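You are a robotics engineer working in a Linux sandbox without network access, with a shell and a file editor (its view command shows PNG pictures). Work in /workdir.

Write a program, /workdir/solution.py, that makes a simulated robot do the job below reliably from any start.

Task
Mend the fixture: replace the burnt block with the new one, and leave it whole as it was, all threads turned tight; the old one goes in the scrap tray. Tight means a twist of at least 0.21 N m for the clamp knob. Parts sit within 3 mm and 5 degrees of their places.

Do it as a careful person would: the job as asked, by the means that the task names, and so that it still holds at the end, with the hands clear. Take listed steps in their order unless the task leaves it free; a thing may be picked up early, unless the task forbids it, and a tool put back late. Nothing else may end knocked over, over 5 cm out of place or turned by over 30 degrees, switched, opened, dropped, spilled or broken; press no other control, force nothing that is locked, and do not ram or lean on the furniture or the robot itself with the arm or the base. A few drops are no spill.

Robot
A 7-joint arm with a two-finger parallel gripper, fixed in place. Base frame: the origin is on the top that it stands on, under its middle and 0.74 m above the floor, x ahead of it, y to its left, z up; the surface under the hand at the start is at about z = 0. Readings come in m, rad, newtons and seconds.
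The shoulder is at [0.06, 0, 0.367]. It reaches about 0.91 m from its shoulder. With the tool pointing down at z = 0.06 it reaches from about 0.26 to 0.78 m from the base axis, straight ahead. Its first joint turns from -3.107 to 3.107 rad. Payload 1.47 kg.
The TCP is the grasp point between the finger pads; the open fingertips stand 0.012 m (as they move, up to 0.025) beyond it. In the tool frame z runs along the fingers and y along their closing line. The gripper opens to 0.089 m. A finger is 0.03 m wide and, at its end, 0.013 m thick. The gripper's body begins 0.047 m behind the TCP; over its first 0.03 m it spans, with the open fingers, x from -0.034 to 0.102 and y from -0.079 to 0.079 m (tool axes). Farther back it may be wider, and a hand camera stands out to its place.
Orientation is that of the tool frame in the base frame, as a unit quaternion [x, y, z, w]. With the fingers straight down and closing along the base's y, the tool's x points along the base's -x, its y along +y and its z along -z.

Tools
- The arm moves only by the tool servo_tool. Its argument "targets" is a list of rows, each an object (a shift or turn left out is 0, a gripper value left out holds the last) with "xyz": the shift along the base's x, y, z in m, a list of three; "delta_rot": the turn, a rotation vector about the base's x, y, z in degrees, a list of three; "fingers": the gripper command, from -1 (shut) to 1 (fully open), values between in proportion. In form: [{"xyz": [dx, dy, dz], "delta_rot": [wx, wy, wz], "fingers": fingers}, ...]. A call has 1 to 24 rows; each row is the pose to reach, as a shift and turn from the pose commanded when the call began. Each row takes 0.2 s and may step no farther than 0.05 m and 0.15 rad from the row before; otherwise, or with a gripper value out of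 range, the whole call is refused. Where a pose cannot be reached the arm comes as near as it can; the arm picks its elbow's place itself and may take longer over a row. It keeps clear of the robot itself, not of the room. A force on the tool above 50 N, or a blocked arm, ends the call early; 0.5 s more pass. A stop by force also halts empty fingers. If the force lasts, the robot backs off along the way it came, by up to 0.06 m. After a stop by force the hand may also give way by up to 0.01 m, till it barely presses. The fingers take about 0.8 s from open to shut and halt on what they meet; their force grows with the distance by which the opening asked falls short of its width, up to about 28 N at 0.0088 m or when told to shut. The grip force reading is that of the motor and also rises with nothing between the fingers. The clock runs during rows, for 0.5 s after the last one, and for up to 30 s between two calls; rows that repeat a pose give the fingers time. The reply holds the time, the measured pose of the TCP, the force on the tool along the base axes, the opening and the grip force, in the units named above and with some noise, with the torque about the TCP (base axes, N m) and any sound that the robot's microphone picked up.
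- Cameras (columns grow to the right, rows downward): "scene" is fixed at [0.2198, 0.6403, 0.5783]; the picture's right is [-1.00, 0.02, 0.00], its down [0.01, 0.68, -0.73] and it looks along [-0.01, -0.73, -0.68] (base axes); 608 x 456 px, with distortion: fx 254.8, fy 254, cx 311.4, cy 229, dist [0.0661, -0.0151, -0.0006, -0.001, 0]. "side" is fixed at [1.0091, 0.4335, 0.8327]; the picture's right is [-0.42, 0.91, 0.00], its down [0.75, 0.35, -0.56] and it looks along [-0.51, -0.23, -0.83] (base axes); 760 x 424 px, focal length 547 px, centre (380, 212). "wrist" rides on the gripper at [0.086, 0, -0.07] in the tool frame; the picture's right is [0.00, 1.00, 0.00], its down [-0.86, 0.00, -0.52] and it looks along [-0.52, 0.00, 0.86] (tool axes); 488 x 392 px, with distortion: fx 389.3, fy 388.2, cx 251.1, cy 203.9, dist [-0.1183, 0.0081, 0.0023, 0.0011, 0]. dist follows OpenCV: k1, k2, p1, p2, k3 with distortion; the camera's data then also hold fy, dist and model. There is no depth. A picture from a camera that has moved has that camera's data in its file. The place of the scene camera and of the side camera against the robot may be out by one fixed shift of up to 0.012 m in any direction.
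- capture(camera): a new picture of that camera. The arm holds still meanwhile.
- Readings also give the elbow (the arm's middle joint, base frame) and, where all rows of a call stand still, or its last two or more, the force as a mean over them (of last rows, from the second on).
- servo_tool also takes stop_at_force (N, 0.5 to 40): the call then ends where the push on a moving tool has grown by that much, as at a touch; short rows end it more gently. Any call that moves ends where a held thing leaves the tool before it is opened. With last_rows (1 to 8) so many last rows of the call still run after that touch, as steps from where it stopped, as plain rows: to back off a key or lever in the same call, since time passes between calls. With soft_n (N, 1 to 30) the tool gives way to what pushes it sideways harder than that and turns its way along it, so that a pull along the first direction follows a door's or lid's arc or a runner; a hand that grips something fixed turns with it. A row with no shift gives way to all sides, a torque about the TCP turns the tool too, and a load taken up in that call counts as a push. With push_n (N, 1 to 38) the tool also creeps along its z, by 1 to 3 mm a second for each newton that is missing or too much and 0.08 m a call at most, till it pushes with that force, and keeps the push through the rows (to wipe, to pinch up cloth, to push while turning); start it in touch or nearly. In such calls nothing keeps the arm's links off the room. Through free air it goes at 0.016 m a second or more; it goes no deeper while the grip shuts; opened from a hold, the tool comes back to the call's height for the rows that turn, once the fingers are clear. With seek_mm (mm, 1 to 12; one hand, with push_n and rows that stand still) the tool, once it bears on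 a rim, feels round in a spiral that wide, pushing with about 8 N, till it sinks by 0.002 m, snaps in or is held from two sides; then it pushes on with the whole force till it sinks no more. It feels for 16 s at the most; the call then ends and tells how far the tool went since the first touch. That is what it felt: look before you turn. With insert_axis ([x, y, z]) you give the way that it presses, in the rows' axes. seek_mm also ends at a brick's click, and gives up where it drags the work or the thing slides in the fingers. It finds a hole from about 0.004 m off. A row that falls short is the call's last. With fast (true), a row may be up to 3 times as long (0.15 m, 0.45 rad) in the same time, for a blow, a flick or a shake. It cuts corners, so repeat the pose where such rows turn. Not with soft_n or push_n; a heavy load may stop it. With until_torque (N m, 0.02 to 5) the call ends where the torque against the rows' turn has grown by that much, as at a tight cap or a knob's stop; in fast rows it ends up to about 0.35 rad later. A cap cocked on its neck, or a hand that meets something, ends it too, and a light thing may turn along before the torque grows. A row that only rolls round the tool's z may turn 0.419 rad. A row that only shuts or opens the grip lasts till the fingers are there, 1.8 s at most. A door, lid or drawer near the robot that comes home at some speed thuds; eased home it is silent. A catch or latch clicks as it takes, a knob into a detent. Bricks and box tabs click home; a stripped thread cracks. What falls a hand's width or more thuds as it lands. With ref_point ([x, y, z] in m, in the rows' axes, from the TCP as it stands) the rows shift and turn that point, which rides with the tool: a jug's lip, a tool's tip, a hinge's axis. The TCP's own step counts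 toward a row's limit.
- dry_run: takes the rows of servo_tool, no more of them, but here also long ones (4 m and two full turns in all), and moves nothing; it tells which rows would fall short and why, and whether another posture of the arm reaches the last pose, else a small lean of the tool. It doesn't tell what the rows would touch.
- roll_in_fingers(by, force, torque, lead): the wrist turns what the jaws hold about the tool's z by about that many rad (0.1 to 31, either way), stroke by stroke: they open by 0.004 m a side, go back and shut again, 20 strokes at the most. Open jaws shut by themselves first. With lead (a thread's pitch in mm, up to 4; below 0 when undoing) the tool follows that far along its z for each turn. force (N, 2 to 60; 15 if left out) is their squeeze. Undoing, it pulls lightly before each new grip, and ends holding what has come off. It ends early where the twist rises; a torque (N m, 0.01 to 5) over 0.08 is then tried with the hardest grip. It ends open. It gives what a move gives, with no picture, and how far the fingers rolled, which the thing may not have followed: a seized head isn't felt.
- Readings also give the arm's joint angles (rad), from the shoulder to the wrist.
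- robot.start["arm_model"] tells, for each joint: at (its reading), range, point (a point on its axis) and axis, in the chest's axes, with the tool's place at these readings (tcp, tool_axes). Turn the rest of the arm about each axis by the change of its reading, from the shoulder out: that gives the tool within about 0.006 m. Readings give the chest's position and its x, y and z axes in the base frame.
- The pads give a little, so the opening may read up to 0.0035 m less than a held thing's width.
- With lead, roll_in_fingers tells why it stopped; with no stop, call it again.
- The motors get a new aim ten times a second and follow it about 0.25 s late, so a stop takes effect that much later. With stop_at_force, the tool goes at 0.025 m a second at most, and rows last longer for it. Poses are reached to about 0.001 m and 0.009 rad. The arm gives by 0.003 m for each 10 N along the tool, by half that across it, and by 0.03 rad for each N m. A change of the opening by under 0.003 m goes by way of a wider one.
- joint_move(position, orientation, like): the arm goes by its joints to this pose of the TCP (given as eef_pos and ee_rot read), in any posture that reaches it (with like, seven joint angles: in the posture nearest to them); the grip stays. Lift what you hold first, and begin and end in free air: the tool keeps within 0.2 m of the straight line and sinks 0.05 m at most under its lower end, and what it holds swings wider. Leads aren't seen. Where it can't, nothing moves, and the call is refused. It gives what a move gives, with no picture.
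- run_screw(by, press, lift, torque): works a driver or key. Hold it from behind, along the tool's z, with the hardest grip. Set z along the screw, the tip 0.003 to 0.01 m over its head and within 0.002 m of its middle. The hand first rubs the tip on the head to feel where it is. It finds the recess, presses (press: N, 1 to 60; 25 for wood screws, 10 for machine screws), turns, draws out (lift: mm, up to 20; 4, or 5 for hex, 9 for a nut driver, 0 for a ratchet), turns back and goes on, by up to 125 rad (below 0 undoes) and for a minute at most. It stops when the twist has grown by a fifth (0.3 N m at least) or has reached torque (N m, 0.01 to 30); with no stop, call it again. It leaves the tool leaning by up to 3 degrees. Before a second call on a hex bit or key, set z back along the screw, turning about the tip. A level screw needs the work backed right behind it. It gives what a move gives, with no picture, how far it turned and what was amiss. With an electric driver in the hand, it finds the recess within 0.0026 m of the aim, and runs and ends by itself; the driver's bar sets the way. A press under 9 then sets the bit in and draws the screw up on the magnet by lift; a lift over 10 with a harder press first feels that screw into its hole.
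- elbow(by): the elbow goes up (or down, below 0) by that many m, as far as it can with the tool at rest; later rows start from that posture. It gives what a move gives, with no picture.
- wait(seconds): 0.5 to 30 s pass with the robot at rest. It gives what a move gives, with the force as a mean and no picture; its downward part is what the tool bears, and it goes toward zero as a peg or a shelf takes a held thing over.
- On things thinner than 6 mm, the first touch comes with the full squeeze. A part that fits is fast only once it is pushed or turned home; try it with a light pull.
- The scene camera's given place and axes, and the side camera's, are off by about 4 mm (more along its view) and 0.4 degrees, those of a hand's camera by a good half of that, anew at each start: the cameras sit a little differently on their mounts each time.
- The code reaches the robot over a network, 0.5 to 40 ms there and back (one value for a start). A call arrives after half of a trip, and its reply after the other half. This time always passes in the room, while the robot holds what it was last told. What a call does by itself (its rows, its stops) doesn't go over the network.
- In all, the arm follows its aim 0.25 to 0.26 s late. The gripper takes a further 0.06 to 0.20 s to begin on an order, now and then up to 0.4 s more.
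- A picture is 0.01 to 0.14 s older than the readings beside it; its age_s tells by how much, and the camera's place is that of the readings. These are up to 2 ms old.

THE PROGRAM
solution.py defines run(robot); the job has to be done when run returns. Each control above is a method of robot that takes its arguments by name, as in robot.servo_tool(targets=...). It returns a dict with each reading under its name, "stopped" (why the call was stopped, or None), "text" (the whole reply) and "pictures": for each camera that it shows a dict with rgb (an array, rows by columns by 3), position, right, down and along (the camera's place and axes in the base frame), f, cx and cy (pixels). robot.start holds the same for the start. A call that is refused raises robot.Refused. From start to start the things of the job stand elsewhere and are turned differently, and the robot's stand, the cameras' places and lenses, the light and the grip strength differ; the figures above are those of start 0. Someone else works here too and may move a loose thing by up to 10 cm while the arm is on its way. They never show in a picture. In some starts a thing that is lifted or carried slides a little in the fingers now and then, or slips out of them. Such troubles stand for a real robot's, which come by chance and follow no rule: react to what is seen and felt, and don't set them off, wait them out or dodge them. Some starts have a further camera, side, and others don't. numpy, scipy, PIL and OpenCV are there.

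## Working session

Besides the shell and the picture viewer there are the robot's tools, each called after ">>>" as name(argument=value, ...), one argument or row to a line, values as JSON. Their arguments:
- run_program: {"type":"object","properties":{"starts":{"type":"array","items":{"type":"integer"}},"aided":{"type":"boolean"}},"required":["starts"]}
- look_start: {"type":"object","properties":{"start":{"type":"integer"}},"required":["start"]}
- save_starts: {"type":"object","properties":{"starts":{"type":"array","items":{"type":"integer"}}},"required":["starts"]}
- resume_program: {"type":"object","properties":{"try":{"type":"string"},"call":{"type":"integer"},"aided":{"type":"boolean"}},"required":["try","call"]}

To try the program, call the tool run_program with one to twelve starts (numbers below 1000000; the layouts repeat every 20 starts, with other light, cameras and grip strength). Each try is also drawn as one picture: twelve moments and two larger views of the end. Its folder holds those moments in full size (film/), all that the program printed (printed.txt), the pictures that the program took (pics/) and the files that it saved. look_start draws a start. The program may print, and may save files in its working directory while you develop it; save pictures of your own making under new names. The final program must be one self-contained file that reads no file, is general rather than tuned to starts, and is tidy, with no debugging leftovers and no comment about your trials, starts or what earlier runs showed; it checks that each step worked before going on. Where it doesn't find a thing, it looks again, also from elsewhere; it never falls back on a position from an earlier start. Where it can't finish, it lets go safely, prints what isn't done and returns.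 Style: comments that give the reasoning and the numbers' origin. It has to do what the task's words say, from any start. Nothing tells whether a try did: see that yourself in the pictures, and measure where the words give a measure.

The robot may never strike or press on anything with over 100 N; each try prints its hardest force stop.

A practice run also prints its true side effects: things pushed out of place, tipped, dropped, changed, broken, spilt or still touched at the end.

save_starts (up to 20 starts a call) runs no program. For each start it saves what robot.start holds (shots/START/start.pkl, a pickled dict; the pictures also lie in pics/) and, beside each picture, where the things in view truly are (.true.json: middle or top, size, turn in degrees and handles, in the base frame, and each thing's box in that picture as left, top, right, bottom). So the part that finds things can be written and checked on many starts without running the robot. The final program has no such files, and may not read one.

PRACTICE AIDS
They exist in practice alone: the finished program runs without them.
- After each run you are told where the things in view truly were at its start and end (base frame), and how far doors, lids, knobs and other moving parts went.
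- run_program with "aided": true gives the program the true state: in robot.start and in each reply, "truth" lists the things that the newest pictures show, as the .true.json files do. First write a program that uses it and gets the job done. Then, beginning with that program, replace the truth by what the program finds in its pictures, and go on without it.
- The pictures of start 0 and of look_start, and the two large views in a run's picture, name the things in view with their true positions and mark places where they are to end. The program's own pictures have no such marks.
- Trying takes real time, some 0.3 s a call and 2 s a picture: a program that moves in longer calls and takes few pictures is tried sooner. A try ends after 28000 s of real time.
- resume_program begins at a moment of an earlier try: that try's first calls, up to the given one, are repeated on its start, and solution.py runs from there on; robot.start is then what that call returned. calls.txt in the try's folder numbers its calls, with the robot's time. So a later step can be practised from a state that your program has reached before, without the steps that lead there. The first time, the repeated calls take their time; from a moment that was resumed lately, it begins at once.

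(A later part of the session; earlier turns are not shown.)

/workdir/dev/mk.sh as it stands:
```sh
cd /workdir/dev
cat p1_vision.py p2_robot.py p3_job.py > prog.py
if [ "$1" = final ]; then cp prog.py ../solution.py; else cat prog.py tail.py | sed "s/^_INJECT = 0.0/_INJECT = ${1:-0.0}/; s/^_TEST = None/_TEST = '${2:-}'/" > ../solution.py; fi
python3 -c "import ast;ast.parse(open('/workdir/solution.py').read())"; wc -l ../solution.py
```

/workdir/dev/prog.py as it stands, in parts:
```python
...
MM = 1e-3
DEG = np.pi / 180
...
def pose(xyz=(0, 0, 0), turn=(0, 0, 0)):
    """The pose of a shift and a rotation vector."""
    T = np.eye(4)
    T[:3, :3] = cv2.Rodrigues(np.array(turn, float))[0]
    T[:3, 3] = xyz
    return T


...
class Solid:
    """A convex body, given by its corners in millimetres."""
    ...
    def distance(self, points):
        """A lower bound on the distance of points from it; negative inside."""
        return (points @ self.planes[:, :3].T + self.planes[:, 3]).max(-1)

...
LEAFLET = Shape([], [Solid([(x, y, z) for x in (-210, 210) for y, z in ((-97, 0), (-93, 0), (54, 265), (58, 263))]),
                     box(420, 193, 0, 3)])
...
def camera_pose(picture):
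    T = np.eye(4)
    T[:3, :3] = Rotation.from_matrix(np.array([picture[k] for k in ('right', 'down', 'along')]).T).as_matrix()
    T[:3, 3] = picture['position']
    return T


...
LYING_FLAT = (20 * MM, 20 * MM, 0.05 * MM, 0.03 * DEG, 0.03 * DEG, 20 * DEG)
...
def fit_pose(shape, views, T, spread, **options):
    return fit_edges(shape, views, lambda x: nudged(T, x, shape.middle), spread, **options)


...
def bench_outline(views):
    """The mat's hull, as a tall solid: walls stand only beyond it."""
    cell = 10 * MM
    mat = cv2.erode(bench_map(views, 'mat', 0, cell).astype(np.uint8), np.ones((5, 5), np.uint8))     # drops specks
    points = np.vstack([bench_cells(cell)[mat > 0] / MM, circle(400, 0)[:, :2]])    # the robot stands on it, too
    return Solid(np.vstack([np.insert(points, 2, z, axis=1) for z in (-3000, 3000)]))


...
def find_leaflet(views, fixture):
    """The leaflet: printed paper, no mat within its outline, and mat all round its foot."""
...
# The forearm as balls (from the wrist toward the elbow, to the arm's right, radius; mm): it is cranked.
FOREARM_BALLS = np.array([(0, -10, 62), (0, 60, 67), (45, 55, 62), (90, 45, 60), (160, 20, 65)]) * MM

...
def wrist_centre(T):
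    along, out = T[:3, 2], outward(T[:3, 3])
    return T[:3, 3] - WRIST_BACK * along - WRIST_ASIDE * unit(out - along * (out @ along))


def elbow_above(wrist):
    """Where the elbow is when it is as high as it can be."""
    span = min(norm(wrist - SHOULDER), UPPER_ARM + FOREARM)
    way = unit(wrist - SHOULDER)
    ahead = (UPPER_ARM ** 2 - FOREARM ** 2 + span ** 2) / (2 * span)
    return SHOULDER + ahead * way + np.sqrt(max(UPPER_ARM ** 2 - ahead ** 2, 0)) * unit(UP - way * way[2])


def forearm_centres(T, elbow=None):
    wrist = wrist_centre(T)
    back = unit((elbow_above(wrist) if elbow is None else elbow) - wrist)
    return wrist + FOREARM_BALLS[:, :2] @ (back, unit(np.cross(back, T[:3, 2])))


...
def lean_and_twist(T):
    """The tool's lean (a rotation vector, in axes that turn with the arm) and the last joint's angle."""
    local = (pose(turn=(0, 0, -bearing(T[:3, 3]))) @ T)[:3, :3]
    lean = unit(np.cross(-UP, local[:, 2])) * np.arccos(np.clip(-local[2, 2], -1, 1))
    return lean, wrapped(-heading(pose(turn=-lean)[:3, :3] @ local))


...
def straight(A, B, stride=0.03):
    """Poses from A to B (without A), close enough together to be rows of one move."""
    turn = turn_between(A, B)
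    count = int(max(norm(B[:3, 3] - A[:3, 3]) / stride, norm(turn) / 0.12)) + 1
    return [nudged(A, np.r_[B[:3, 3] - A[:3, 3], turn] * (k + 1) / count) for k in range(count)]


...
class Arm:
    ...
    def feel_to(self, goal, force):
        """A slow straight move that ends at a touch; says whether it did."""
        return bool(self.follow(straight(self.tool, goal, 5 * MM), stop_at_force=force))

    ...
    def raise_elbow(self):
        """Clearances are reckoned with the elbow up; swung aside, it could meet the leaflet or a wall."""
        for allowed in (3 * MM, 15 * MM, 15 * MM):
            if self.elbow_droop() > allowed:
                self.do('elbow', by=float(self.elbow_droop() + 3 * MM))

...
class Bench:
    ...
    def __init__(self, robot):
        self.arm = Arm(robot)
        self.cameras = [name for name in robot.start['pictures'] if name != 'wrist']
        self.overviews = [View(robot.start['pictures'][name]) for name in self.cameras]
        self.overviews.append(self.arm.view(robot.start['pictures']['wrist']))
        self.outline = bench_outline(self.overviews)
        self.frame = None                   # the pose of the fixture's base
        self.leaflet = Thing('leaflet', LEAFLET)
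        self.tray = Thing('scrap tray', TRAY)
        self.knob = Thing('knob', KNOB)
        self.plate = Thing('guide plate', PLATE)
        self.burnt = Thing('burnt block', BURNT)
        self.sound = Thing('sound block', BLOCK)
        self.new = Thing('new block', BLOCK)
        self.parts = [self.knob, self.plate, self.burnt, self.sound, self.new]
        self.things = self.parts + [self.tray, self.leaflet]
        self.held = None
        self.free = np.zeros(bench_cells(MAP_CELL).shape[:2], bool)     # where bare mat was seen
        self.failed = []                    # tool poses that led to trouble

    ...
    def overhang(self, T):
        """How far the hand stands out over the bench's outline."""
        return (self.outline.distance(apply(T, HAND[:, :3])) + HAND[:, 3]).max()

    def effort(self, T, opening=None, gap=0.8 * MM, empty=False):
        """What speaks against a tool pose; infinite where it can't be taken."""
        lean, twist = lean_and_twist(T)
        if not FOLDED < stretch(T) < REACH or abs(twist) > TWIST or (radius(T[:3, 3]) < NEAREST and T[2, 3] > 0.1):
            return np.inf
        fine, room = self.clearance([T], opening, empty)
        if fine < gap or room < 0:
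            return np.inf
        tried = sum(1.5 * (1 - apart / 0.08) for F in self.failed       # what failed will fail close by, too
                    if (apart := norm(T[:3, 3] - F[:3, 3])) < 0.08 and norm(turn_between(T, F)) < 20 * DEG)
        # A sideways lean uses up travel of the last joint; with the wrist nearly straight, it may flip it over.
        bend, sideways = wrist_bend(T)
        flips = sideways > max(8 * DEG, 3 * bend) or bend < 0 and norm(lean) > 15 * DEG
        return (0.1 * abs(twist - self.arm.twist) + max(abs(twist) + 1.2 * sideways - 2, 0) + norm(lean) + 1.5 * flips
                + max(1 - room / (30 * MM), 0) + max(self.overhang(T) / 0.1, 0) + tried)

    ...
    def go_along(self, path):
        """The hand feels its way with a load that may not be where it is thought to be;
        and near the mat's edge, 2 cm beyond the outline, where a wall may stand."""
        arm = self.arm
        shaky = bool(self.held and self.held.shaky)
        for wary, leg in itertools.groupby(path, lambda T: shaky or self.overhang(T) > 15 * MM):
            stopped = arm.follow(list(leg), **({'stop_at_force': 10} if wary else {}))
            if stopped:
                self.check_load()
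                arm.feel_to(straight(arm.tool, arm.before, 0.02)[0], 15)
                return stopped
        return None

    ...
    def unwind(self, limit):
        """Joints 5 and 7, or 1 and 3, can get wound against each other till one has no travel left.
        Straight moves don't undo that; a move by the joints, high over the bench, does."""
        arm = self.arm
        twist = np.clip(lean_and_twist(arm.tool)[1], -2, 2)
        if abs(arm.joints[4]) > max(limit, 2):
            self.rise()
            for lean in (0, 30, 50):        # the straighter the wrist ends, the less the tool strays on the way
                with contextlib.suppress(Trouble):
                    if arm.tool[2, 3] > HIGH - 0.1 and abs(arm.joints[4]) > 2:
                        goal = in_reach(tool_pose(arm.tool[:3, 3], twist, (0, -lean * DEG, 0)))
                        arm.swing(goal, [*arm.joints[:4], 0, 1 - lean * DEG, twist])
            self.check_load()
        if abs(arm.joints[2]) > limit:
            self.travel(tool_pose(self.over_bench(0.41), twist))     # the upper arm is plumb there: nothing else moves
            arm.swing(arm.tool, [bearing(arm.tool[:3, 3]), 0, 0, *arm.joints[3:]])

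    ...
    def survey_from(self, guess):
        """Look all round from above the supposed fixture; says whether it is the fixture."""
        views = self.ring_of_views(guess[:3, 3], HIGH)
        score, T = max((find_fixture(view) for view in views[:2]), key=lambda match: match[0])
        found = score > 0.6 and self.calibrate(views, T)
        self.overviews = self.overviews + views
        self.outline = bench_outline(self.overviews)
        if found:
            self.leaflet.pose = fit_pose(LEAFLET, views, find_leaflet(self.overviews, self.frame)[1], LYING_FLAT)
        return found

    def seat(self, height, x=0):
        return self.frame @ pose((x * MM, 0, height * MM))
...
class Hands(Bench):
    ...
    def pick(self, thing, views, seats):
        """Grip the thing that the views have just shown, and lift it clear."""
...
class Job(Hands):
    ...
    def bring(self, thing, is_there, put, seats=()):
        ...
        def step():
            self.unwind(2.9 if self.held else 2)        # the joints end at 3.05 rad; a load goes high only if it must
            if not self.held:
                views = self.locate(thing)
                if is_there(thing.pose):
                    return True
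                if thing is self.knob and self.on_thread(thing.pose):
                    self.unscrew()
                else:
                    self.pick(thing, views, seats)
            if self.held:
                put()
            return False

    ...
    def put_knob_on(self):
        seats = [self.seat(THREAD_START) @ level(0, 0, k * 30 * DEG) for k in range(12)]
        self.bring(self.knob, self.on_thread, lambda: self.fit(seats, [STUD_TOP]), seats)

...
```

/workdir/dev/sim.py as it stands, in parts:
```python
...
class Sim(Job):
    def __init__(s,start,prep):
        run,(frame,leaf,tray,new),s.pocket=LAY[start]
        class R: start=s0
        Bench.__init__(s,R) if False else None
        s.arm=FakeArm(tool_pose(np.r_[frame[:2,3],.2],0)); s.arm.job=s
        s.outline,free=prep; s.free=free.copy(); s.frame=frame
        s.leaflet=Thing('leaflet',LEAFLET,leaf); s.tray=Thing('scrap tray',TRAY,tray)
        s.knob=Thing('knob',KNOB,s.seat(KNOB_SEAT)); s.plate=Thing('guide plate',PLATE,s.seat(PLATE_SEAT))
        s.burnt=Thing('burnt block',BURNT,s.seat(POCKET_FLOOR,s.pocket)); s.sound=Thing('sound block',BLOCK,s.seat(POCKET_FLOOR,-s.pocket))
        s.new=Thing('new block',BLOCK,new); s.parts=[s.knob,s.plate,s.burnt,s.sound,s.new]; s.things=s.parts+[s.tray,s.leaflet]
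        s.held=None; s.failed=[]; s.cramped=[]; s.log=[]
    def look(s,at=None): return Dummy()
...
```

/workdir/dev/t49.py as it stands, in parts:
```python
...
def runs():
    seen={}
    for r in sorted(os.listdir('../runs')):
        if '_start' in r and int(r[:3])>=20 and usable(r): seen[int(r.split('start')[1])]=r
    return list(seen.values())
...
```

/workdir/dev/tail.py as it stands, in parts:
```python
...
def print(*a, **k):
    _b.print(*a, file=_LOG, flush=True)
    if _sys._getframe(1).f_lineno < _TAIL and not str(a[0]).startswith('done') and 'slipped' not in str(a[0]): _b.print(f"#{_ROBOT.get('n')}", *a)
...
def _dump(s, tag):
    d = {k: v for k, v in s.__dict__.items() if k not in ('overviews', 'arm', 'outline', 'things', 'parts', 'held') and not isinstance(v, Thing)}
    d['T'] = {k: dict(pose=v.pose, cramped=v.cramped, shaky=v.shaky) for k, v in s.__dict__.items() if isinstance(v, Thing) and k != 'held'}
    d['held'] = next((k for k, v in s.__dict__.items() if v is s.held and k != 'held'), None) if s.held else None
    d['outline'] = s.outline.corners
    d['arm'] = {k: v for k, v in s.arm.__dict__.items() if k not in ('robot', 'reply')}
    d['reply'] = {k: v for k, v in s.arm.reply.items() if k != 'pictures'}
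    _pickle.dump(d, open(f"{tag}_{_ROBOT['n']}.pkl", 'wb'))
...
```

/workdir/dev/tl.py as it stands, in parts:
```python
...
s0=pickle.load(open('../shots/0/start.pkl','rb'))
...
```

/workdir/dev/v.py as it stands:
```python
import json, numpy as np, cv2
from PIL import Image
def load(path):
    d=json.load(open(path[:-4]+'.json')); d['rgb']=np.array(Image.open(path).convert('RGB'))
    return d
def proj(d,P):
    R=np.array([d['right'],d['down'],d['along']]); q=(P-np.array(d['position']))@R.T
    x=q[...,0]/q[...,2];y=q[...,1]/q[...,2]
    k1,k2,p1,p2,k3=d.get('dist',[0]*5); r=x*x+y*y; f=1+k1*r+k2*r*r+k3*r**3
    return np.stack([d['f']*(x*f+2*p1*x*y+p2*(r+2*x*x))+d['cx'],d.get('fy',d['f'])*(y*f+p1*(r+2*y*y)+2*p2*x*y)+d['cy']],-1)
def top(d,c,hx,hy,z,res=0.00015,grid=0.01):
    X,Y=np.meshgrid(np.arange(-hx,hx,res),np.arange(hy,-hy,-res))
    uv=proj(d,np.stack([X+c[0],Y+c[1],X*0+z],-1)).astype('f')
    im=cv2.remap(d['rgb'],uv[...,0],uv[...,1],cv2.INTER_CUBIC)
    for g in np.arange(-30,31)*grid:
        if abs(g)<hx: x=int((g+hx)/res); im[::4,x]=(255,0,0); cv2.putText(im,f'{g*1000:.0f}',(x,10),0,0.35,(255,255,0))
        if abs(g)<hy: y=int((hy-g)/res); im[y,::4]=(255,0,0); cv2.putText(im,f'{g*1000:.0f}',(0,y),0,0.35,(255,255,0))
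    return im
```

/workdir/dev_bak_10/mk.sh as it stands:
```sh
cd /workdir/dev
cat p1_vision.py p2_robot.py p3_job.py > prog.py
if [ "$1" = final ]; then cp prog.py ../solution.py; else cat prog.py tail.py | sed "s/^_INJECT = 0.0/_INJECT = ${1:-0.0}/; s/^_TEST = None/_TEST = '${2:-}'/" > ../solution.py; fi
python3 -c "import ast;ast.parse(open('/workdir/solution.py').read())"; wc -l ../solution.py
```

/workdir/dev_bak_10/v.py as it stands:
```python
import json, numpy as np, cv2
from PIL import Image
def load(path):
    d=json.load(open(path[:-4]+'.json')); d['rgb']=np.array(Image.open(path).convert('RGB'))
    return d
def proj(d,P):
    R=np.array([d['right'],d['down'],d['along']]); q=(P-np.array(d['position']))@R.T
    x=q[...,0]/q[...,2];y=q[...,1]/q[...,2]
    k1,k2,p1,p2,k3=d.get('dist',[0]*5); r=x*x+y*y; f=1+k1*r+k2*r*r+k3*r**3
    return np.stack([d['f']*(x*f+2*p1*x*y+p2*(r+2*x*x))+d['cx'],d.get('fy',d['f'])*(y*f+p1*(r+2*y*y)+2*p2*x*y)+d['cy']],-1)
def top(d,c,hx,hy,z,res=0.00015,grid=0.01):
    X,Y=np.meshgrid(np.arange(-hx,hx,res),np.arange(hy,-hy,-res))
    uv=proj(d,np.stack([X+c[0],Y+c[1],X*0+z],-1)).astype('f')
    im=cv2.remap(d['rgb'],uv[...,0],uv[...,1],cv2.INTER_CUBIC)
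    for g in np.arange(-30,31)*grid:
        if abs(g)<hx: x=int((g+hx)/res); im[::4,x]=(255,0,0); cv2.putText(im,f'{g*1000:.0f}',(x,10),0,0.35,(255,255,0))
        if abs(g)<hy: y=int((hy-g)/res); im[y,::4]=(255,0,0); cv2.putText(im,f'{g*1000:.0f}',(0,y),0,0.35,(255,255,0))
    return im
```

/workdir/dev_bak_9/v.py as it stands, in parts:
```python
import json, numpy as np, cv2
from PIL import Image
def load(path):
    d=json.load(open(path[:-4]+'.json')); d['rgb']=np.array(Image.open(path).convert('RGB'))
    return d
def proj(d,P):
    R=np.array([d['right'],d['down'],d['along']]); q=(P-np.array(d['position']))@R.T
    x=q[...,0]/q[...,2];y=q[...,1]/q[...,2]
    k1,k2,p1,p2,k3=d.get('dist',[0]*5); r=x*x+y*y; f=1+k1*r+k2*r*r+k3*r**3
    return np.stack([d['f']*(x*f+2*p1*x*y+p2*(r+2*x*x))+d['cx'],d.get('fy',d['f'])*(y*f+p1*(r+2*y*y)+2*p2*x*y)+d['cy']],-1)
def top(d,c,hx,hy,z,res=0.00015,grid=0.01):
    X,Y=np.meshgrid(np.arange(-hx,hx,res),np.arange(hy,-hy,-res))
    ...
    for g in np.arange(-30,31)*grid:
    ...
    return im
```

View /tmp/a.png

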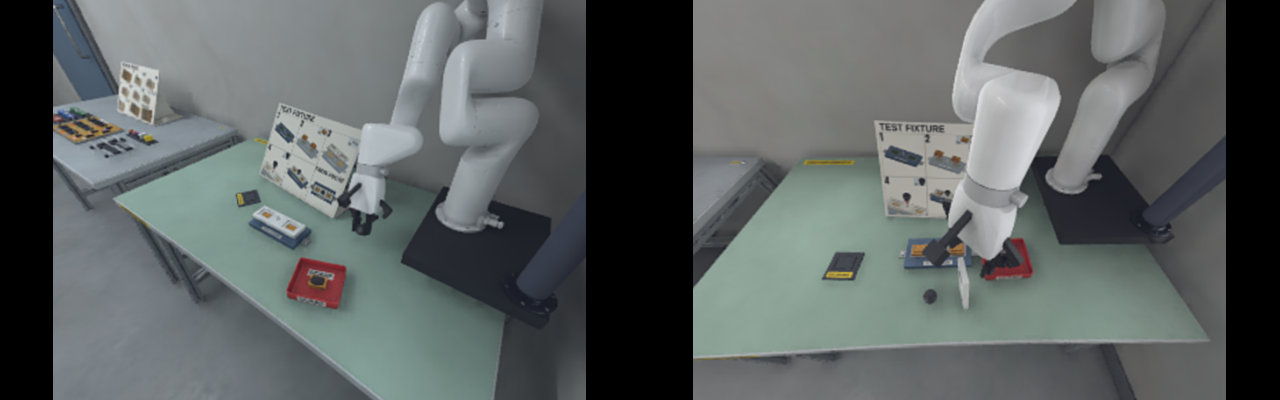

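```bash
cd /workdir/dev; cat > t65.py <<'E'
import v as _v, tl; tl._v=_v
from tl import *
for f in ['070_start2902/park_%d'%n for n in (230,262,284,286,288,290,292,294)]+['070_start2906/park_%d'%n for n in (252,282,284)]:
    d=pickle.load(open(f'../runs/{f}.pkl','rb')); T=d['arm']['tool']; r=d['reply']
    print(f[9:],np.round(T[:3,3],3),'lean',np.round(lean_and_twist(T)[0]/DEG),'wrist',np.round(wrist_centre(T),2),'elbow',np.round(r['elbow'],2),'up',np.round(elbow_above(wrist_centre(T)),2),np.round(r['joint angles'],2))
print(s0['arm_model'])
print(d['outline'].min(0),d['outline'].max(0))
d=pickle.load(open('../runs/070_start2902/park_284.pkl','rb'));print(d['outline'].min(0),d['outline'].max(0))
E
python3 t65.py; sed -n 283,286p ../runs/070_start2902/calls.txt
```

```text
2902/park_230 [0.584 0.427 0.046] lean [35. -5.  0.] wrist [0.6  0.26 0.24] elbow [0.32 0.12 0.43] up [0.32 0.13 0.42] [0.42 1.18 0.17 1.11 0.56 0.97 1.17]
2902/park_262 [0.358 0.264 0.046] lean [-12.  37.   0.] wrist [0.38 0.37 0.28] elbow [0.26 0.15 0.53] up [0.22 0.18 0.53] [ 0.6   0.81  0.23  1.79 -0.32  1.26 -0.01]
2902/park_284 [0.32  0.214 0.046] lean [-5. 14.  0.] wrist [0.3  0.22 0.3 ] elbow [0.2  0.08 0.61] up [0.18 0.11 0.62] [ 0.46  0.42  0.23  2.47 -0.36  0.55 -0.04]
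2902/park_286 [0.287 0.158 0.063] lean [18. -4.  0.] wrist [0.25 0.05 0.29] elbow [ 0.2  -0.07  0.62] up [0.18 0.03 0.64] [-0.74  0.43  0.88  2.9  -0.48  0.06 -0.69]
2902/park_288 [0.285 0.15  0.063] lean [20. -6.  0.] wrist [0.25 0.03 0.29] elbow [ 0.2  -0.09  0.61] up [0.19 0.02 0.63] [-0.84  0.47  0.89  2.93 -0.52  0.01 -0.77]
2902/park_290 [0.264 0.158 0.066] lean [ 27. -17.   0.] wrist [ 0.21 -0.01  0.26] elbow [ 0.23 -0.12  0.58] up [ 0.24 -0.01  0.61] [-0.77  0.59  0.51  2.93 -1.19 -0.26 -0.79]
2902/park_292 [0.287 0.051 0.068] lean [40. -6.  0.] wrist [ 0.22 -0.12  0.25] elbow [ 0.29 -0.06  0.54] up [ 0.21 -0.11  0.6 ] [-0.19  0.76 -0.39  2.53 -1.93 -0.9  -0.3 ]
2902/park_294 [0.304 0.084 0.068] lean [-29.  -0.   0.] wrist [0.19 0.17 0.28] elbow [-0.    0.26  0.23] up [0.15 0.11 0.63] [ 2.    2.03 -1.47  2.52 -1.55 -1.5   3.05]
2906/park_252 [0.341 0.353 0.044] lean [22. 27. -0.] wrist [0.45 0.32 0.28] elbow [0.27 0.14 0.53] up [0.26 0.16 0.52] [0.56 0.83 0.22 1.75 0.16 1.11 0.44]
2906/park_282 [0.421 0.328 0.123] lean [18. 30. -0.] wrist [0.52 0.3  0.36] elbow [ 0.36 -0.01  0.38] up [0.26 0.13 0.54] [ 2.92 -1.52 -1.68  1.46 -0.98  1.77  1.07]
2906/park_284 [0.346 0.35  0.137] lean [-38.  -9.   0.] wrist [0.16 0.35 0.32] elbow [0.35 0.03 0.36] up [0.11 0.16 0.61] [ 3.06 -1.6  -1.56  2.25 -1.97  2.17  2.26]
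{'at': [0.31625, 0.07645, 0.29461, 2.03628, -0.02583, 1.03219, -2.51816], 'range': [[-3.05433, 3.05433], [-2.02458, 2.05949], [-3.05433, 3.05433], [-0.05236, 3.15905], [-3.05433, 3.05433], [-1.65806, 3.10669], [-3.05433, 3.05433]], 'point': [[0.06, 0.0, 0.0], [0.06, 0.0, 0.0], [0.0813, 0.007, 0.2922], [0.1241, 0.037, 0.2883], [0.3963, 0.2303, 0.1792], [0.3963, 0.2303, 0.1792], [0.458, 0.2746, 0.0822]], 'axis': [[0.0, 0.0, 1.0], [-0.3111, 0.9504, 0.0], [0.0725, 0.0237, 0.9971], [-0.5729, 0.8193, 0.0222], [0.697, 0.5012, -0.5129], [-0.5839, 0.8118, -0.0001], [0.0001, 0.0, -1.0]], 'slides': [False, False, False, False, False, False, False], 'tcp': [0.458, 0.2746, -0.0676], 'tool_axes': [[-1.0, -0.0001, -0.0001], [-0.0001, 1.0, 0.0], [0.0001, 0.0, -1.0]]}
[-0.2  -0.27 -3.  ] [1.09 0.39 3.  ]
[-0.2  -0.23 -3.  ] [1.09 0.45 3.  ]
283 667.0 s servo_tool
284 668.1 s servo_tool
285 696.7 s servo_tool
286 697.9 s servo_tool
```

```bash
cd /workdir/dev; cat > t66.py <<'E'
import re,glob,numpy as np
rows=[]
for f in sorted(glob.glob('../runs/0[5-7]*/log.txt')):
    L=open(f).read().split('\n')
    for l in L:
        m=re.match(r' *#(\d+) at (\[.*?\]) (\[.*?\]) lack (\S+)',l)
        if m: rows.append((f.split('/')[2],int(m[1]),eval(m[2]),eval(m[3]),float(m[4])))
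J=np.array([r[3] for r in rows]); lack=np.array([r[4] for r in rows]); runs=np.array([r[0] for r in rows])
print(len(rows),len(set(runs)))
for lim in (1,1.2,1.5,2): print('j3>',lim,(abs(J[:,2])>lim).sum(),len(set(runs[abs(J[:,2])>lim])))
for lim in (2,2.3,2.6,2.9): print('j1>',lim,(abs(J[:,0])>lim).sum(),len(set(runs[abs(J[:,0])>lim])))
for lim in (.03,.05,.1): print('lack>',lim,(lack>lim).sum(),len(set(runs[lack>lim])))
for r in rows:
    if r[4]>.06: print(r[0],r[1],np.round(r[2],2),np.round(r[3],1),r[4])
print([ (f.split('/')[2],re.findall(r'#(\d+) t.*?(\w+) leant on something, up to (\d+)',open(f).read())) for f in sorted(glob.glob('../runs/0[4-7]*/log.txt')) if 'leant on' in open(f).read()])
E
python3 t66.py
```

```text
3619 68
j3> 1 42 20
j3> 1.2 20 7
j3> 1.5 9 2
j3> 2 4 2
j1> 2 12 6
j1> 2.3 8 3
j1> 2.6 5 1
j1> 2.9 2 1
lack> 0.03 29 20
lack> 0.05 18 14
lack> 0.1 6 3
057_start5002 2 [ 0.45 -0.1   0.37] [-1.8 -0.9  1.1  2.1  0.8  1.6  2.2] 0.097
057_start5012 2 [ 0.45 -0.09  0.37] [-1.7 -0.9  1.1  2.1  0.8  1.5  2.3] 0.089
057_start5038 2 [ 0.46 -0.04  0.37] [-1.6 -0.9  1.1  2.1  0.7  1.5  2.4] 0.086
058_start5002 2 [ 0.45 -0.1   0.37] [-1.8 -0.9  1.1  2.1  0.8  1.6  2.2] 0.097
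062_start1108 2 [ 0.44 -0.04  0.37] [ 1.2 -0.8 -1.   2.2 -0.6  1.5 -2.7] 0.069
063_start1112 2 [ 0.46 -0.08  0.37] [-1.7 -0.9  1.1  2.1  0.8  1.6  2.3] 0.098
063_start1115 2 [ 0.38 -0.05  0.37] [ 1.2 -1.1 -0.9  2.3 -0.7  1.6 -2.5] 0.108
063_start1119 2 [ 0.44 -0.14  0.37] [-1.9 -0.8  1.1  2.1  0.7  1.5  2.2] 0.085
064_start1146 2 [ 0.45 -0.09  0.37] [-1.8 -0.9  1.1  2.1  0.8  1.6  2.2] 0.096
064_start1148 2 [ 0.52 -0.13  0.37] [ 1.1  0.7 -1.8  1.9  0.7  1.5  2.3] 0.071
070_start2905 216 [ 0.26 -0.28  0.04] [ 0.7  1.1 -0.9  2.6  0.1  0.3  2.1] 0.061
070_start2906 268 [0.46 0.34 0.17] [ 3.1 -1.5 -1.6  1.2 -1.   1.9  1. ] 0.127
070_start2906 285 [0.32 0.35 0.04] [ 3.1 -1.5 -2.   2.5 -2.6  2.   2.3] 0.148
070_start2906 296 [0.33 0.33 0.13] [ 2.5 -1.8 -1.5  2.5 -1.8  1.7  2.7] 0.345
070_start2906 302 [0.34 0.36 0.04] [ 2.9 -1.2 -2.   2.2 -1.4  1.  -1.5] 0.132
070_start2918 300 [0.19 0.37 0.04] [-0.3  1.3  1.   2.3 -0.4  0.7 -1.8] 0.107
070_start2918 321 [0.16 0.38 0.05] [-0.2  1.2  0.9  2.3 -0.1  0.5 -2. ] 0.069
[('044_start241', [('278', 'forearm', '51')]), ('048_start260', [('109', 'wrist', '11')]), ('070_start2902', [('285', 'forearm', '79'), ('287', 'forearm', '92'), ('289', 'forearm', '288'), ('291', 'forearm', '50')]), ('070_start2906', [('293', 'forearm', '55'), ('294', 'forearm', '26')])]
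```

```bash
cd /workdir/dev; python3 - <<'E'
def edit(fn,pairs):
    s=open(fn).read()
    for a,b in pairs:
        assert s.count(a)==1,(a,s.count(a)); s=s.replace(a,b)
    open(fn,'w').write(s)
edit('p2_robot.py',[
("""FOREARM_BALLS = np.array([(0, -10, 62), (0, 60, 67), (45, 55, 62), (90, 45, 60), (160, 20, 65)]) * MM""",
 """FOREARM_BALLS = np.array([(0, -10, 62), (0, 60, 67), (45, 55, 62), (90, 45, 60), (160, 20, 65), (350, 55, 70)]) * MM"""),
("""        self.outline = bench_outline(self.overviews)
        self.frame = None """,
"""        self.outline = bench_outline(self.overviews)
        self.airspace = None                # the outline, opened toward the side where there is no wall
        self.frame = None """),
("""    def effort(self, T, opening=None""",
"""    def wall_gap(self, T):
        \"\"\"How far the forearm is from where a wall may stand. Unlike the hand, it has no sense of touch.\"\"\"
        if self.airspace is None:
            return np.inf
        return -(self.airspace.distance(forearm_centres(T)) + FOREARM_BALLS[:, 2]).max()

    def effort(self, T, opening=None"""),
("""        return (0.1 * abs(twist - self.arm.twist)""",
"""        by_wall = np.clip(3 - self.wall_gap(T) / (20 * MM), 0, 6)       # on its way the elbow may stray by 6 cm
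        return (0.1 * abs(twist - self.arm.twist)"""),
("max(self.overhang(T) / 0.1, 0) + tried)","max(self.overhang(T) / 0.1, 0) + by_wall + tried)"),
("""        for wary, leg in itertools.groupby(path, lambda T: shaky or self.overhang(T) > 15 * MM):""",
"""        for wary, leg in itertools.groupby(path, lambda T: shaky or max(self.overhang(T), -self.wall_gap(T)) > 15 * MM):"""),
("""                arm.feel_to(straight(arm.tool, arm.before, 0.02)[0], 15)
""","""                arm.feel_to(straight(arm.tool, arm.before, 0.02)[0], 15)
                arm.raise_elbow()
"""),
("""        if abs(arm.joints[2]) > limit:""","""        if abs(arm.joints[2]) > limit or abs(arm.joints[0]) > 2.9:"""),
("""            self.leaflet.pose = fit_pose(LEAFLET, views, find_leaflet(self.overviews, self.frame)[1], LYING_FLAT)
""","""            self.leaflet.pose = fit_pose(LEAFLET, views, find_leaflet(self.overviews, self.frame)[1], LYING_FLAT)
            corners, front = self.outline.corners, -self.leaflet.pose[:3, 1]    # it faces where people stand
            self.airspace = Solid(np.vstack([corners, corners + front]) / MM)
"""),
])
edit('p3_job.py',[
("""                else:
                    self.pick(thing, views, seats)""","""                else:
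                    self.unwind(1.4)        # a leaning grip can take the other 1.6 rad
                    self.pick(thing, views, seats)"""),
])
edit('sim.py',[("s.held=None; s.failed=[]","c=s.outline.corners; s.airspace=Solid(np.vstack([c,c-leaf[:3,1]])/MM)\n        s.held=None; s.failed=[]")])
edit('tail.py',[("('overviews', 'arm', 'outline',","('overviews', 'arm', 'airspace', 'outline',")])
E
cd ..; bash dev/mk.sh; awk 'length>120' dev/prog.py; cd dev; cat > t67.py <<'E'
import v as _v, tl; tl._v=_v
from tl import *
for r in sorted(glob.glob('../runs/06[89]_*')+glob.glob('../runs/07*_*')):
    fs=glob.glob(r+'/park_*.pkl')
    if not fs: continue
    d=pickle.load(open(fs[0],'rb')); c=d['outline']; leaf=d['T']['leaflet']['pose']; A=Solid(np.vstack([c,c-leaf[:3,1]])/MM)
    g=[]
    for f in sorted(glob.glob(r+'/pics/*wrist.json')):
        T=camera_pose(json.load(open(f)))@inv(d['arm']['mount'])
        g.append((round(-(A.distance(forearm_centres(T))+FOREARM_BALLS[:,2]).max()*1000),int(f[-14:-11])))
    print(r[8:],np.round(c.min(0)[:2],2),np.round(c.max(0)[:2],2),sorted(g)[:5])
E
python3 t67.py
```

```text
2198 ../solution.py
068_start2711 [-0.2  -0.21] [1.04 0.44] [(64, 0), (87, 107), (90, 128), (108, 13), (109, 6)]
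069_start2802 [-0.2 -0.2] [1.09 0.45] [(94, 112), (95, 177), (131, 9), (131, 11), (131, 147)]
069_start2818 [-0.2 -0.2] [1.09 0.45] [(95, 100), (100, 118), (120, 124), (123, 122), (128, 116)]
069_start2827 [-0.22 -0.95] [0.44 0.2 ] [(46, 0), (169, 83), (170, 110), (174, 207), (177, 150)]
070_start2902 [-0.2  -0.23] [1.09 0.45] [(66, 0), (99, 187), (100, 130), (100, 190), (100, 203)]
070_start2903 [-0.26 -0.2 ] [0.4  0.94] [(117, 0), (136, 6), (136, 9), (136, 12), (137, 15)]
070_start2905 [-0.26 -0.95] [0.39 0.2 ] [(-8, 161), (5, 114), (12, 141), (107, 0), (145, 163)]
070_start2906 [-0.2  -0.27] [1.09 0.39] [(98, 0), (100, 164), (108, 182), (117, 206), (124, 186)]
070_start2909 [-0.27 -0.2 ] [0.4  0.94] [(108, 153), (108, 166), (118, 143), (125, 6), (126, 141)]
070_start2911 [-0.2 -0.2] [1.03 0.45] [(83, 133), (87, 156), (92, 7), (92, 9), (93, 4)]
070_start2913 [-0.2  -0.22] [1.09 0.44] [(69, 0), (75, 139), (81, 114), (106, 259), (114, 255)]
070_start2914 [-0.2  -0.95] [0.45 0.2 ] [(72, 0), (152, 295), (154, 113), (154, 146), (154, 211)]
070_start2918 [-0.2  -0.21] [1.09 0.44] [(90, 146), (90, 148), (90, 150), (90, 152), (94, 164)]
070_start2919 [-0.2 -0.2] [1.03 0.56] [(135, 157), (163, 0), (192, 7), (192, 12), (192, 166)]
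```

```bash
cd /workdir/dev; cat > t68.py <<'E'
import v as _v, tl; tl._v=_v
from sim import *
def restore(f,s):
    d=pickle.load(open(f,'rb'))
    job=Sim(s,(Solid(d['outline']/MM),d['free'])); job.frame=d['frame']; job.pocket=d['pocket']; job.rng=np.random.default_rng(0)
    for k,v in d['T'].items(): getattr(job,k).pose=v['pose']
    c=d['outline']; job.airspace=Solid(np.vstack([c,c-job.leaflet.pose[:3,1]])/MM)
    job.arm.follow([d['arm']['tool']]); job.arm.grip=d['arm']['grip']; job.arm.opening=d['arm']['opening']; job.held=getattr(job,d['held'])
    return job
for f in ('070_start2902/park_284','070_start2902/park_262','070_start2902/park_230'):
    job=restore(f'../runs/{f}.pkl',2); prog.print=lambda *a:job.log.append('!'+a[0][:45]); t=time.time()
    fo=job.arm.follow; gaps=[]
    def follow(path,**o):
        gaps.append(round(1000*min(map(job.wall_gap,path)))); return fo(path,**o)
    job.arm.follow=follow
    try: job.put_knob_on(); ok=True
    except Stuck: ok=False
    print(f,ok,round(time.time()-t),job.log,min(gaps))
E
OMP_NUM_THREADS=1 python3 t68.py; cd ..; bash dev/mk.sh 0.15
```

```text
070_start2902/park_284 True 21 ['down[300, 220]t0', 'pick32/0', 'seat'] 125
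070_start2902/park_262 True 24 ['down[345, 145]t0', 'pick32/0', 'seat'] 106
070_start2902/park_230 True 38 ['down[343, 237]t90', 'pick32/35', 'down[240, 175]t0', 'pick32/0', 'seat'] 34
2198 ../solution.py
```

>>> run_program(
  starts=[2902,2906,3000,3002,3005,3006,3011,3013,3018,3008],
  aided=true,
)

```text
start 2902: the program ran to its end; ended at 859 s after 339 calls; force stops 0; side effects: none; picture: runs/071_start2902/film.png
truly, at the start (base frame, m): block middle [0.572, 0.25, 0.026], turned -180.0 degrees; block middle [0.537, 0.164, 0.01], turned 9.0 degrees; guide plate middle [0.52, 0.25, 0.036], turned -180.0 degrees; clamp knob middle [0.52, 0.25, 0.057], turned -180.0 degrees; burnt block middle [0.468, 0.25, 0.026], turned -180.0 degrees; scrap top [0.297, 0.347, 0.004], turned -159.0 degrees; fixture leaflet middle [0.598, -0.009, 0.133], turned 172.0 degrees
truly, at the end (base frame, m): block middle [0.572, 0.25, 0.026], turned 180.0 degrees; block middle [0.468, 0.25, 0.026], turned 0.0 degrees; guide plate middle [0.52, 0.25, 0.036], turned 179.0 degrees; clamp knob middle [0.52, 0.25, 0.057], turned 112.0 degrees; burnt block middle [0.297, 0.348, 0.014], turned -159.0 degrees; scrap top [0.297, 0.347, 0.004], turned -159.0 degrees; fixture leaflet middle [0.598, -0.009, 0.133], turned 172.0 degrees; exchange stand middle [0.732, 0.196, 0.005], turned 147.0 degrees; scrap tray middle [0.297, 0.347, 0.014], turned -159.0 degrees
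#66 inj knob z 0.090
#97 inj guide plate z 0.086
#240 inj knob z 0.086
#338 The fixture is mended; the knob took 0.39 N m.
cpu 109 calls 339

start 2906: the program ran to its end; ended at 744 s after 294 calls; force stops 0; side effects: none; picture: runs/071_start2906/film.png
truly, at the start (base frame, m): block middle [0.522, 0.2, 0.026], turned -180.0 degrees; block middle [0.74, -0.007, 0.01], turned -166.0 degrees; guide plate middle [0.47, 0.2, 0.036], turned -180.0 degrees; clamp knob middle [0.47, 0.2, 0.057], turned -180.0 degrees; burnt block middle [0.418, 0.2, 0.026], turned -180.0 degrees; scrap top [0.279, 0.227, 0.004], turned -177.0 degrees; fixture leaflet middle [0.442, -0.022, 0.133], turned 176.0 degrees; scrap tray middle [0.279, 0.227, 0.014], turned -177.0 degrees; exchange stand middle [0.732, 0.228, 0.005], turned 176.0 degrees
truly, at the end (base frame, m): block middle [0.522, 0.2, 0.026], turned 180.0 degrees; block middle [0.418, 0.2, 0.026], turned 180.0 degrees; guide plate middle [0.47, 0.2, 0.036], turned 180.0 degrees; clamp knob middle [0.47, 0.2, 0.057], turned 100.0 degrees; burnt block middle [0.277, 0.225, 0.014], turned -177.0 degrees; scrap top [0.279, 0.227, 0.004], turned -177.0 degrees; fixture leaflet middle [0.442, -0.022, 0.133], turned 176.0 degrees; scrap tray middle [0.279, 0.227, 0.014], turned -177.0 degrees
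#79 inj guide plate z 0.086
#90 dragged guide plate to [695.0, 149.7, 8.5] yaw 5.8 tilt 20.2
#138 inj new block z 0.033
#293 The fixture is mended; the knob took 0.37 N m.
cpu 67 calls 294

start 3000: the program ran to its end; ended at 833 s after 324 calls; force stops 0; side effects: none; picture: runs/071_start3000/film.png
truly, at the start (base frame, m): block middle [0.572, 0.15, 0.026], turned -180.0 degrees; block middle [0.756, 0.249, 0.01], turned -113.0 degrees; guide plate middle [0.52, 0.15, 0.036], turned -180.0 degrees; clamp knob middle [0.52, 0.15, 0.057], turned -180.0 degrees; burnt block middle [0.468, 0.15, 0.026], turned -180.0 degrees; scrap top [0.251, 0.218, 0.004], turned -174.0 degrees; fixture leaflet middle [0.517, -0.14, 0.133], turned 171.0 degrees; scrap tray middle [0.251, 0.218, 0.014], turned -174.0 degrees
truly, at the end (base frame, m): block middle [0.572, 0.15, 0.026], turned 180.0 degrees; block middle [0.468, 0.15, 0.026], turned -180.0 degrees; guide plate middle [0.522, 0.166, 0.043], turned 180.0 degrees; clamp knob middle [0.614, 0.025, 0.015], turned -147.0 degrees; burnt block middle [0.262, 0.218, 0.014], turned -173.0 degrees; scrap top [0.251, 0.218, 0.004], turned -174.0 degrees; fixture leaflet middle [0.517, -0.14, 0.133], turned 171.0 degrees; exchange stand middle [0.738, 0.086, 0.005], turned -160.0 degrees
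#53 inj knob z 0.090
#86 inj guide plate z 0.086
#124 inj burnt block z 0.067
#141 inj burnt block z 0.067
#199 inj new block z 0.052
#258 inj guide plate z 0.085
#273 dragged guide plate to [512.2, 167.3, 0.0] yaw 0.2 tilt 0.0
#273 the fingers have no room at the guide plate; trying again
#278 dragged guide plate to [509.5, 168.4, 2.1] yaw 0.1 tilt 2.5
#278 the fingers have no room at the guide plate; trying again
#282 dragged guide plate to [512.1, 167.2, 0.0] yaw 0.2 tilt 0.0
#282 the fingers have no room at the guide plate; trying again
#291 dragged guide plate to [524.0, 150.0, 37.9] yaw -1.6 tilt 56.8
#302 dragged guide plate to [510.3, 168.9, 0.0] yaw -0.0 tilt 0.0
#302 the fingers have no room at the guide plate; trying again
#304 dragged guide plate to [509.5, 169.0, 0.0] yaw -0.0 tilt 0.0
#304 the fingers have no room at the guide plate; trying again
#306 dragged guide plate to [519.9, 168.9, 0.0] yaw -0.0 tilt 0.0
#306 the fingers have no room at the guide plate; trying again
#309 dragged guide plate to [528.6, 169.0, 0.0] yaw -0.0 tilt 0.0
#309 the fingers have no room at the guide plate; trying again
#311 dragged guide plate to [527.3, 168.9, 0.0] yaw -0.0 tilt 0.0
#311 the fingers have no room at the guide plate; trying again
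#313 dragged guide plate to [526.9, 168.9, 0.0] yaw -0.0 tilt 0.0
#313 the fingers have no room at the guide plate; trying again
#315 dragged guide plate to [527.2, 168.9, 0.0] yaw -0.0 tilt 0.0
#315 the fingers have no room at the guide plate; trying again
#317 dragged guide plate to [527.1, 168.9, 0.0] yaw -0.0 tilt 0.0
#317 the fingers have no room at the guide plate; trying again
#319 dragged guide plate to [527.2, 168.6, 0.0] yaw -0.0 tilt 0.0
#319 the fingers have no room at the guide plate; trying again
#321 dragged guide plate to [527.2, 169.2, 0.0] yaw -0.0 tilt 0.0
#321 the fingers have no room at the guide plate; trying again
#323 dragged guide plate to [527.2, 168.8, 0.0] yaw -0.0 tilt 0.0
#323 the fingers have no room at the guide plate; trying again
#323 Stopped: it kept going wrong. Not done: put the plate on, put the knob on and tighten it.
cpu 243 calls 324

start 3002: the program ran to its end; ended at 965 s after 395 calls; force stops 0; side effects: none; picture: runs/071_start3002/film.png
truly, at the start (base frame, m): block middle [0.572, 0.25, 0.026], turned -180.0 degrees; block middle [0.537, 0.164, 0.01], turned 9.0 degrees; guide plate middle [0.52, 0.25, 0.036], turned -180.0 degrees; clamp knob middle [0.52, 0.25, 0.057], turned -180.0 degrees; burnt block middle [0.468, 0.25, 0.026], turned -180.0 degrees; scrap top [0.297, 0.347, 0.004], turned -159.0 degrees; scrap tray middle [0.297, 0.347, 0.014], turned -159.0 degrees
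truly, at the end (base frame, m): block middle [0.572, 0.25, 0.026], turned 180.0 degrees; block middle [0.468, 0.25, 0.026], turned 0.0 degrees; guide plate middle [0.519, 0.25, 0.036], turned 179.0 degrees; clamp knob middle [0.52, 0.25, 0.057], turned 36.0 degrees; burnt block middle [0.294, 0.347, 0.014], turned -158.0 degrees; scrap top [0.297, 0.347, 0.004], turned -159.0 degrees; fixture leaflet middle [0.598, -0.009, 0.133], turned 172.0 degrees; exchange stand middle [0.732, 0.196, 0.005], turned 147.0 degrees; scrap tray middle [0.297, 0.347, 0.014], turned -159.0 degrees
#58 inj knob z 0.091
#97 the hand did not get to [0.361 0.109 0.37 ]: stopped in row 14: the arm was blocked (forearm on something outside); the commanded pose is now the measured one; trying again
#203 inj guide plate z 0.085
#255 inj knob z 0.087
#394 The fixture is mended; the knob took 0.37 N m.
cpu 121 calls 395

start 3005: the program ran to its end; ended at 881 s after 340 calls; force stops 0; side effects: none; picture: runs/071_start3005/film.png
truly, at the start (base frame, m): block middle [0.2, -0.522, 0.026], turned 90.0 degrees; block middle [0.215, -0.662, 0.01], turned -8.0 degrees; guide plate middle [0.2, -0.47, 0.036], turned 90.0 degrees; clamp knob middle [0.2, -0.47, 0.057], turned 90.0 degrees; burnt block middle [0.2, -0.418, 0.026], turned 90.0 degrees; scrap top [0.1, -0.209, 0.004], turned 55.0 degrees; scrap tray middle [0.1, -0.209, 0.014], turned 55.0 degrees; fixture leaflet middle [-0.04, -0.586, 0.133], turned 87.0 degrees
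truly, at the end (base frame, m): block middle [0.2, -0.522, 0.026], turned 90.0 degrees; block middle [0.2, -0.418, 0.026], turned 90.0 degrees; guide plate middle [0.2, -0.469, 0.036], turned 89.0 degrees; clamp knob middle [0.2, -0.47, 0.057], turned -161.0 degrees; burnt block middle [0.101, -0.209, 0.014], turned 55.0 degrees; scrap top [0.1, -0.209, 0.004], turned 55.0 degrees; fixture leaflet middle [-0.04, -0.586, 0.133], turned 87.0 degrees
#163 inj guide plate z 0.086
#214 inj knob z 0.086
#339 The fixture is mended; the knob took 0.36 N m.
cpu 104 calls 340

start 3006: the program ran to its end; ended at 463 s after 141 calls; force stops 0; side effects: none; picture: runs/071_start3006/film.png
truly, at the start (base frame, m): block middle [0.522, 0.2, 0.026], turned -180.0 degrees; block middle [0.74, -0.007, 0.01], turned -166.0 degrees; guide plate middle [0.47, 0.2, 0.036], turned -180.0 degrees; clamp knob middle [0.47, 0.2, 0.057], turned -180.0 degrees; burnt block middle [0.418, 0.2, 0.026], turned -180.0 degrees; scrap top [0.279, 0.227, 0.004], turned -177.0 degrees; fixture leaflet middle [0.442, -0.022, 0.133], turned 176.0 degrees
truly, at the end (base frame, m): block middle [0.522, 0.2, 0.026], turned -180.0 degrees; block middle [0.74, -0.007, 0.01], turned -166.0 degrees; guide plate middle [0.543, 0.139, 0.016], turned -180.0 degrees; clamp knob middle [0.482, 0.325, 0.015], turned 164.0 degrees; burnt block middle [0.418, 0.2, 0.026], turned -180.0 degrees; scrap top [0.279, 0.227, 0.004], turned -177.0 degrees; fixture leaflet middle [0.442, -0.022, 0.133], turned 176.0 degrees; exchange stand middle [0.732, 0.228, 0.005], turned 176.0 degrees
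#75 inj guide plate z 0.088
#81 dragged guide plate to [542.5, 141.9, 9.9] yaw 0.0 tilt 22.4
#81 the fingers have no room at the guide plate; trying again
#85 dragged guide plate to [542.5, 142.0, 10.3] yaw 0.0 tilt 22.5
#85 the fingers have no room at the guide plate; trying again
#89 dragged guide plate to [542.4, 142.0, 10.1] yaw 0.0 tilt 22.4
#89 the fingers have no room at the guide plate; trying again
#94 dragged guide plate to [542.5, 141.9, 10.5] yaw 0.0 tilt 22.6
#94 the fingers have no room at the guide plate; trying again
#98 dragged guide plate to [542.4, 142.3, 10.0] yaw 0.0 tilt 22.4
#98 the fingers have no room at the guide plate; trying again
#102 dragged guide plate to [542.6, 142.0, 10.6] yaw 0.0 tilt 22.6
#102 the fingers have no room at the guide plate; trying again
#106 dragged guide plate to [542.5, 141.9, 10.2] yaw 0.0 tilt 22.4
#106 the fingers have no room at the guide plate; trying again
#111 dragged guide plate to [542.6, 141.9, 10.8] yaw 0.0 tilt 22.8
#111 the fingers have no room at the guide plate; trying again
#115 dragged guide plate to [542.5, 142.0, 10.4] yaw 0.0 tilt 22.5
#115 the fingers have no room at the guide plate; trying again
#120 dragged guide plate to [542.5, 142.1, 10.6] yaw 0.0 tilt 22.7
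#120 the fingers have no room at the guide plate; trying again
#124 dragged guide plate to [542.5, 142.0, 10.5] yaw 0.0 tilt 22.6
#124 the fingers have no room at the guide plate; trying again
#128 dragged guide plate to [542.4, 142.1, 10.5] yaw 0.0 tilt 22.6
#128 the fingers have no room at the guide plate; trying again
#132 dragged guide plate to [542.3, 141.9, 10.5] yaw 0.0 tilt 22.6
#132 the fingers have no room at the guide plate; trying again
#136 dragged guide plate to [542.5, 142.0, 10.3] yaw 0.0 tilt 22.5
#136 the fingers have no room at the guide plate; trying again
#140 dragged guide plate to [542.6, 142.0, 10.4] yaw 0.0 tilt 22.6
#140 the fingers have no room at the guide plate; trying again
#140 Stopped: it kept going wrong. Not done: take the plate off, scrap the burnt block, fit the new block, check the other block, put the plate on, put the knob on and tighten it.
cpu 105 calls 141

start 3011: the program ran to its end; ended at 818 s after 315 calls; force stops 0; side effects: none; picture: runs/071_start3011/film.png
truly, at the start (base frame, m): block middle [0.472, 0.25, 0.026], turned -180.0 degrees; block middle [0.667, 0.131, 0.01], turned 39.0 degrees; guide plate middle [0.42, 0.25, 0.036], turned -180.0 degrees; clamp knob middle [0.42, 0.25, 0.057], turned -180.0 degrees; burnt block middle [0.368, 0.25, 0.026], turned -180.0 degrees; scrap top [0.16, 0.29, 0.004], turned 160.0 degrees; fixture leaflet middle [0.449, -0.062, 0.133], turned -171.0 degrees; exchange stand middle [0.585, 0.132, 0.005], turned -177.0 degrees
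truly, at the end (base frame, m): block middle [0.472, 0.25, 0.026], turned 180.0 degrees; block middle [0.368, 0.25, 0.026], turned 0.0 degrees; guide plate middle [0.42, 0.25, 0.036], turned 179.0 degrees; clamp knob middle [0.42, 0.25, 0.057], turned -38.0 degrees; burnt block middle [0.16, 0.294, 0.014], turned -110.0 degrees; scrap top [0.16, 0.29, 0.004], turned 160.0 degrees; exchange stand middle [0.585, 0.132, 0.005], turned -177.0 degrees; fixture leaflet middle [0.45, -0.064, 0.133], turned -170.0 degrees; scrap tray middle [0.16, 0.29, 0.014], turned 160.0 degrees
#125 LOST new block z 0.074
#188 inj knob z 0.085
#314 The fixture is mended; the knob took 0.38 N m.
cpu 103 calls 315

start 3013: the program ran to its end; ended at 699 s after 263 calls; force stops 0; side effects: none; picture: runs/071_start3013/film.png
truly, at the start (base frame, m): block middle [0.522, 0.25, 0.026], turned -180.0 degrees; block middle [0.694, 0.338, 0.01], turned 112.0 degrees; guide plate middle [0.47, 0.25, 0.036], turned -180.0 degrees; clamp knob middle [0.47, 0.25, 0.057], turned -180.0 degrees; burnt block middle [0.418, 0.25, 0.026], turned -180.0 degrees; scrap top [0.183, 0.269, 0.004], turned 170.0 degrees; fixture leaflet middle [0.472, -0.068, 0.133], turned 176.0 degrees
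truly, at the end (base frame, m): block middle [0.522, 0.25, 0.026], turned 180.0 degrees; block middle [0.418, 0.25, 0.026], turned 180.0 degrees; guide plate middle [0.471, 0.249, 0.036], turned 180.0 degrees; clamp knob middle [0.47, 0.25, 0.057], turned 106.0 degrees; burnt block middle [0.183, 0.265, 0.014], turned -96.0 degrees; scrap top [0.183, 0.269, 0.004], turned 170.0 degrees; exchange stand middle [0.658, 0.217, 0.005], turned -168.0 degrees; fixture leaflet middle [0.472, -0.068, 0.133], turned 176.0 degrees
#262 The fixture is mended; the knob took 0.37 N m.
cpu 49 calls 263

start 3018: the program ran to its end; ended at 744 s after 295 calls; force stops 0; side effects: none; picture: runs/071_start3018/film.png
truly, at the start (base frame, m): block middle [0.572, 0.25, 0.026], turned -180.0 degrees; block middle [0.483, 0.143, 0.01], turned -111.0 degrees; guide plate middle [0.52, 0.25, 0.036], turned -180.0 degrees; clamp knob middle [0.52, 0.25, 0.057], turned -180.0 degrees; burnt block middle [0.468, 0.25, 0.026], turned -180.0 degrees; scrap top [0.332, 0.209, 0.004], turned -168.0 degrees; fixture leaflet middle [0.518, -0.012, 0.133], turned 179.0 degrees; scrap tray middle [0.332, 0.209, 0.014], turned -168.0 degrees
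truly, at the end (base frame, m): block middle [0.572, 0.25, 0.026], turned 180.0 degrees; block middle [0.468, 0.25, 0.026], turned 0.0 degrees; guide plate middle [0.519, 0.25, 0.036], turned 179.0 degrees; clamp knob middle [0.52, 0.25, 0.057], turned 127.0 degrees; burnt block middle [0.332, 0.21, 0.014], turned -167.0 degrees; scrap top [0.332, 0.209, 0.004], turned -168.0 degrees; fixture leaflet middle [0.518, -0.012, 0.133], turned 179.0 degrees; scrap tray middle [0.332, 0.209, 0.014], turned -168.0 degrees; exchange stand middle [0.731, 0.266, 0.005], turned 151.0 degrees
#59 inj knob z 0.089
#172 inj guide plate z 0.034
#202 the knob is no longer as it was; trying again
#294 The fixture is mended; the knob took 0.36 N m.
cpu 82 calls 295

start 3008: the program ran to its end; ended at 819 s after 322 calls; force stops 0; side effects: none; picture: runs/071_start3008/film.png
truly, at the start (base frame, m): block middle [0.428, -0.25, 0.026], turned 0.0 degrees; block middle [0.239, -0.3, 0.014], turned 94.0 degrees; guide plate middle [0.48, -0.25, 0.036], turned 0.0 degrees; clamp knob middle [0.48, -0.25, 0.057], turned 0.0 degrees; burnt block middle [0.532, -0.25, 0.026], turned 0.0 degrees; scrap top [0.708, -0.207, 0.004], turned 16.0 degrees; fixture leaflet middle [0.608, 0.074, 0.133], turned -11.0 degrees
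truly, at the end (base frame, m): block middle [0.428, -0.25, 0.026], turned 0.0 degrees; block middle [0.532, -0.25, 0.026], turned 180.0 degrees; guide plate middle [0.479, -0.249, 0.036], turned 0.0 degrees; clamp knob middle [0.48, -0.25, 0.057], turned 120.0 degrees; burnt block middle [0.707, -0.208, 0.014], turned 17.0 degrees; scrap top [0.708, -0.207, 0.004], turned 16.0 degrees; exchange stand middle [0.29, -0.313, 0.005], turned 8.0 degrees; scrap tray middle [0.708, -0.207, 0.014], turned 16.0 degrees; fixture leaflet middle [0.608, 0.074, 0.133], turned -11.0 degrees
#213 inj knob z 0.086
#321 The fixture is mended; the knob took 0.38 N m.
cpu 90 calls 322
```

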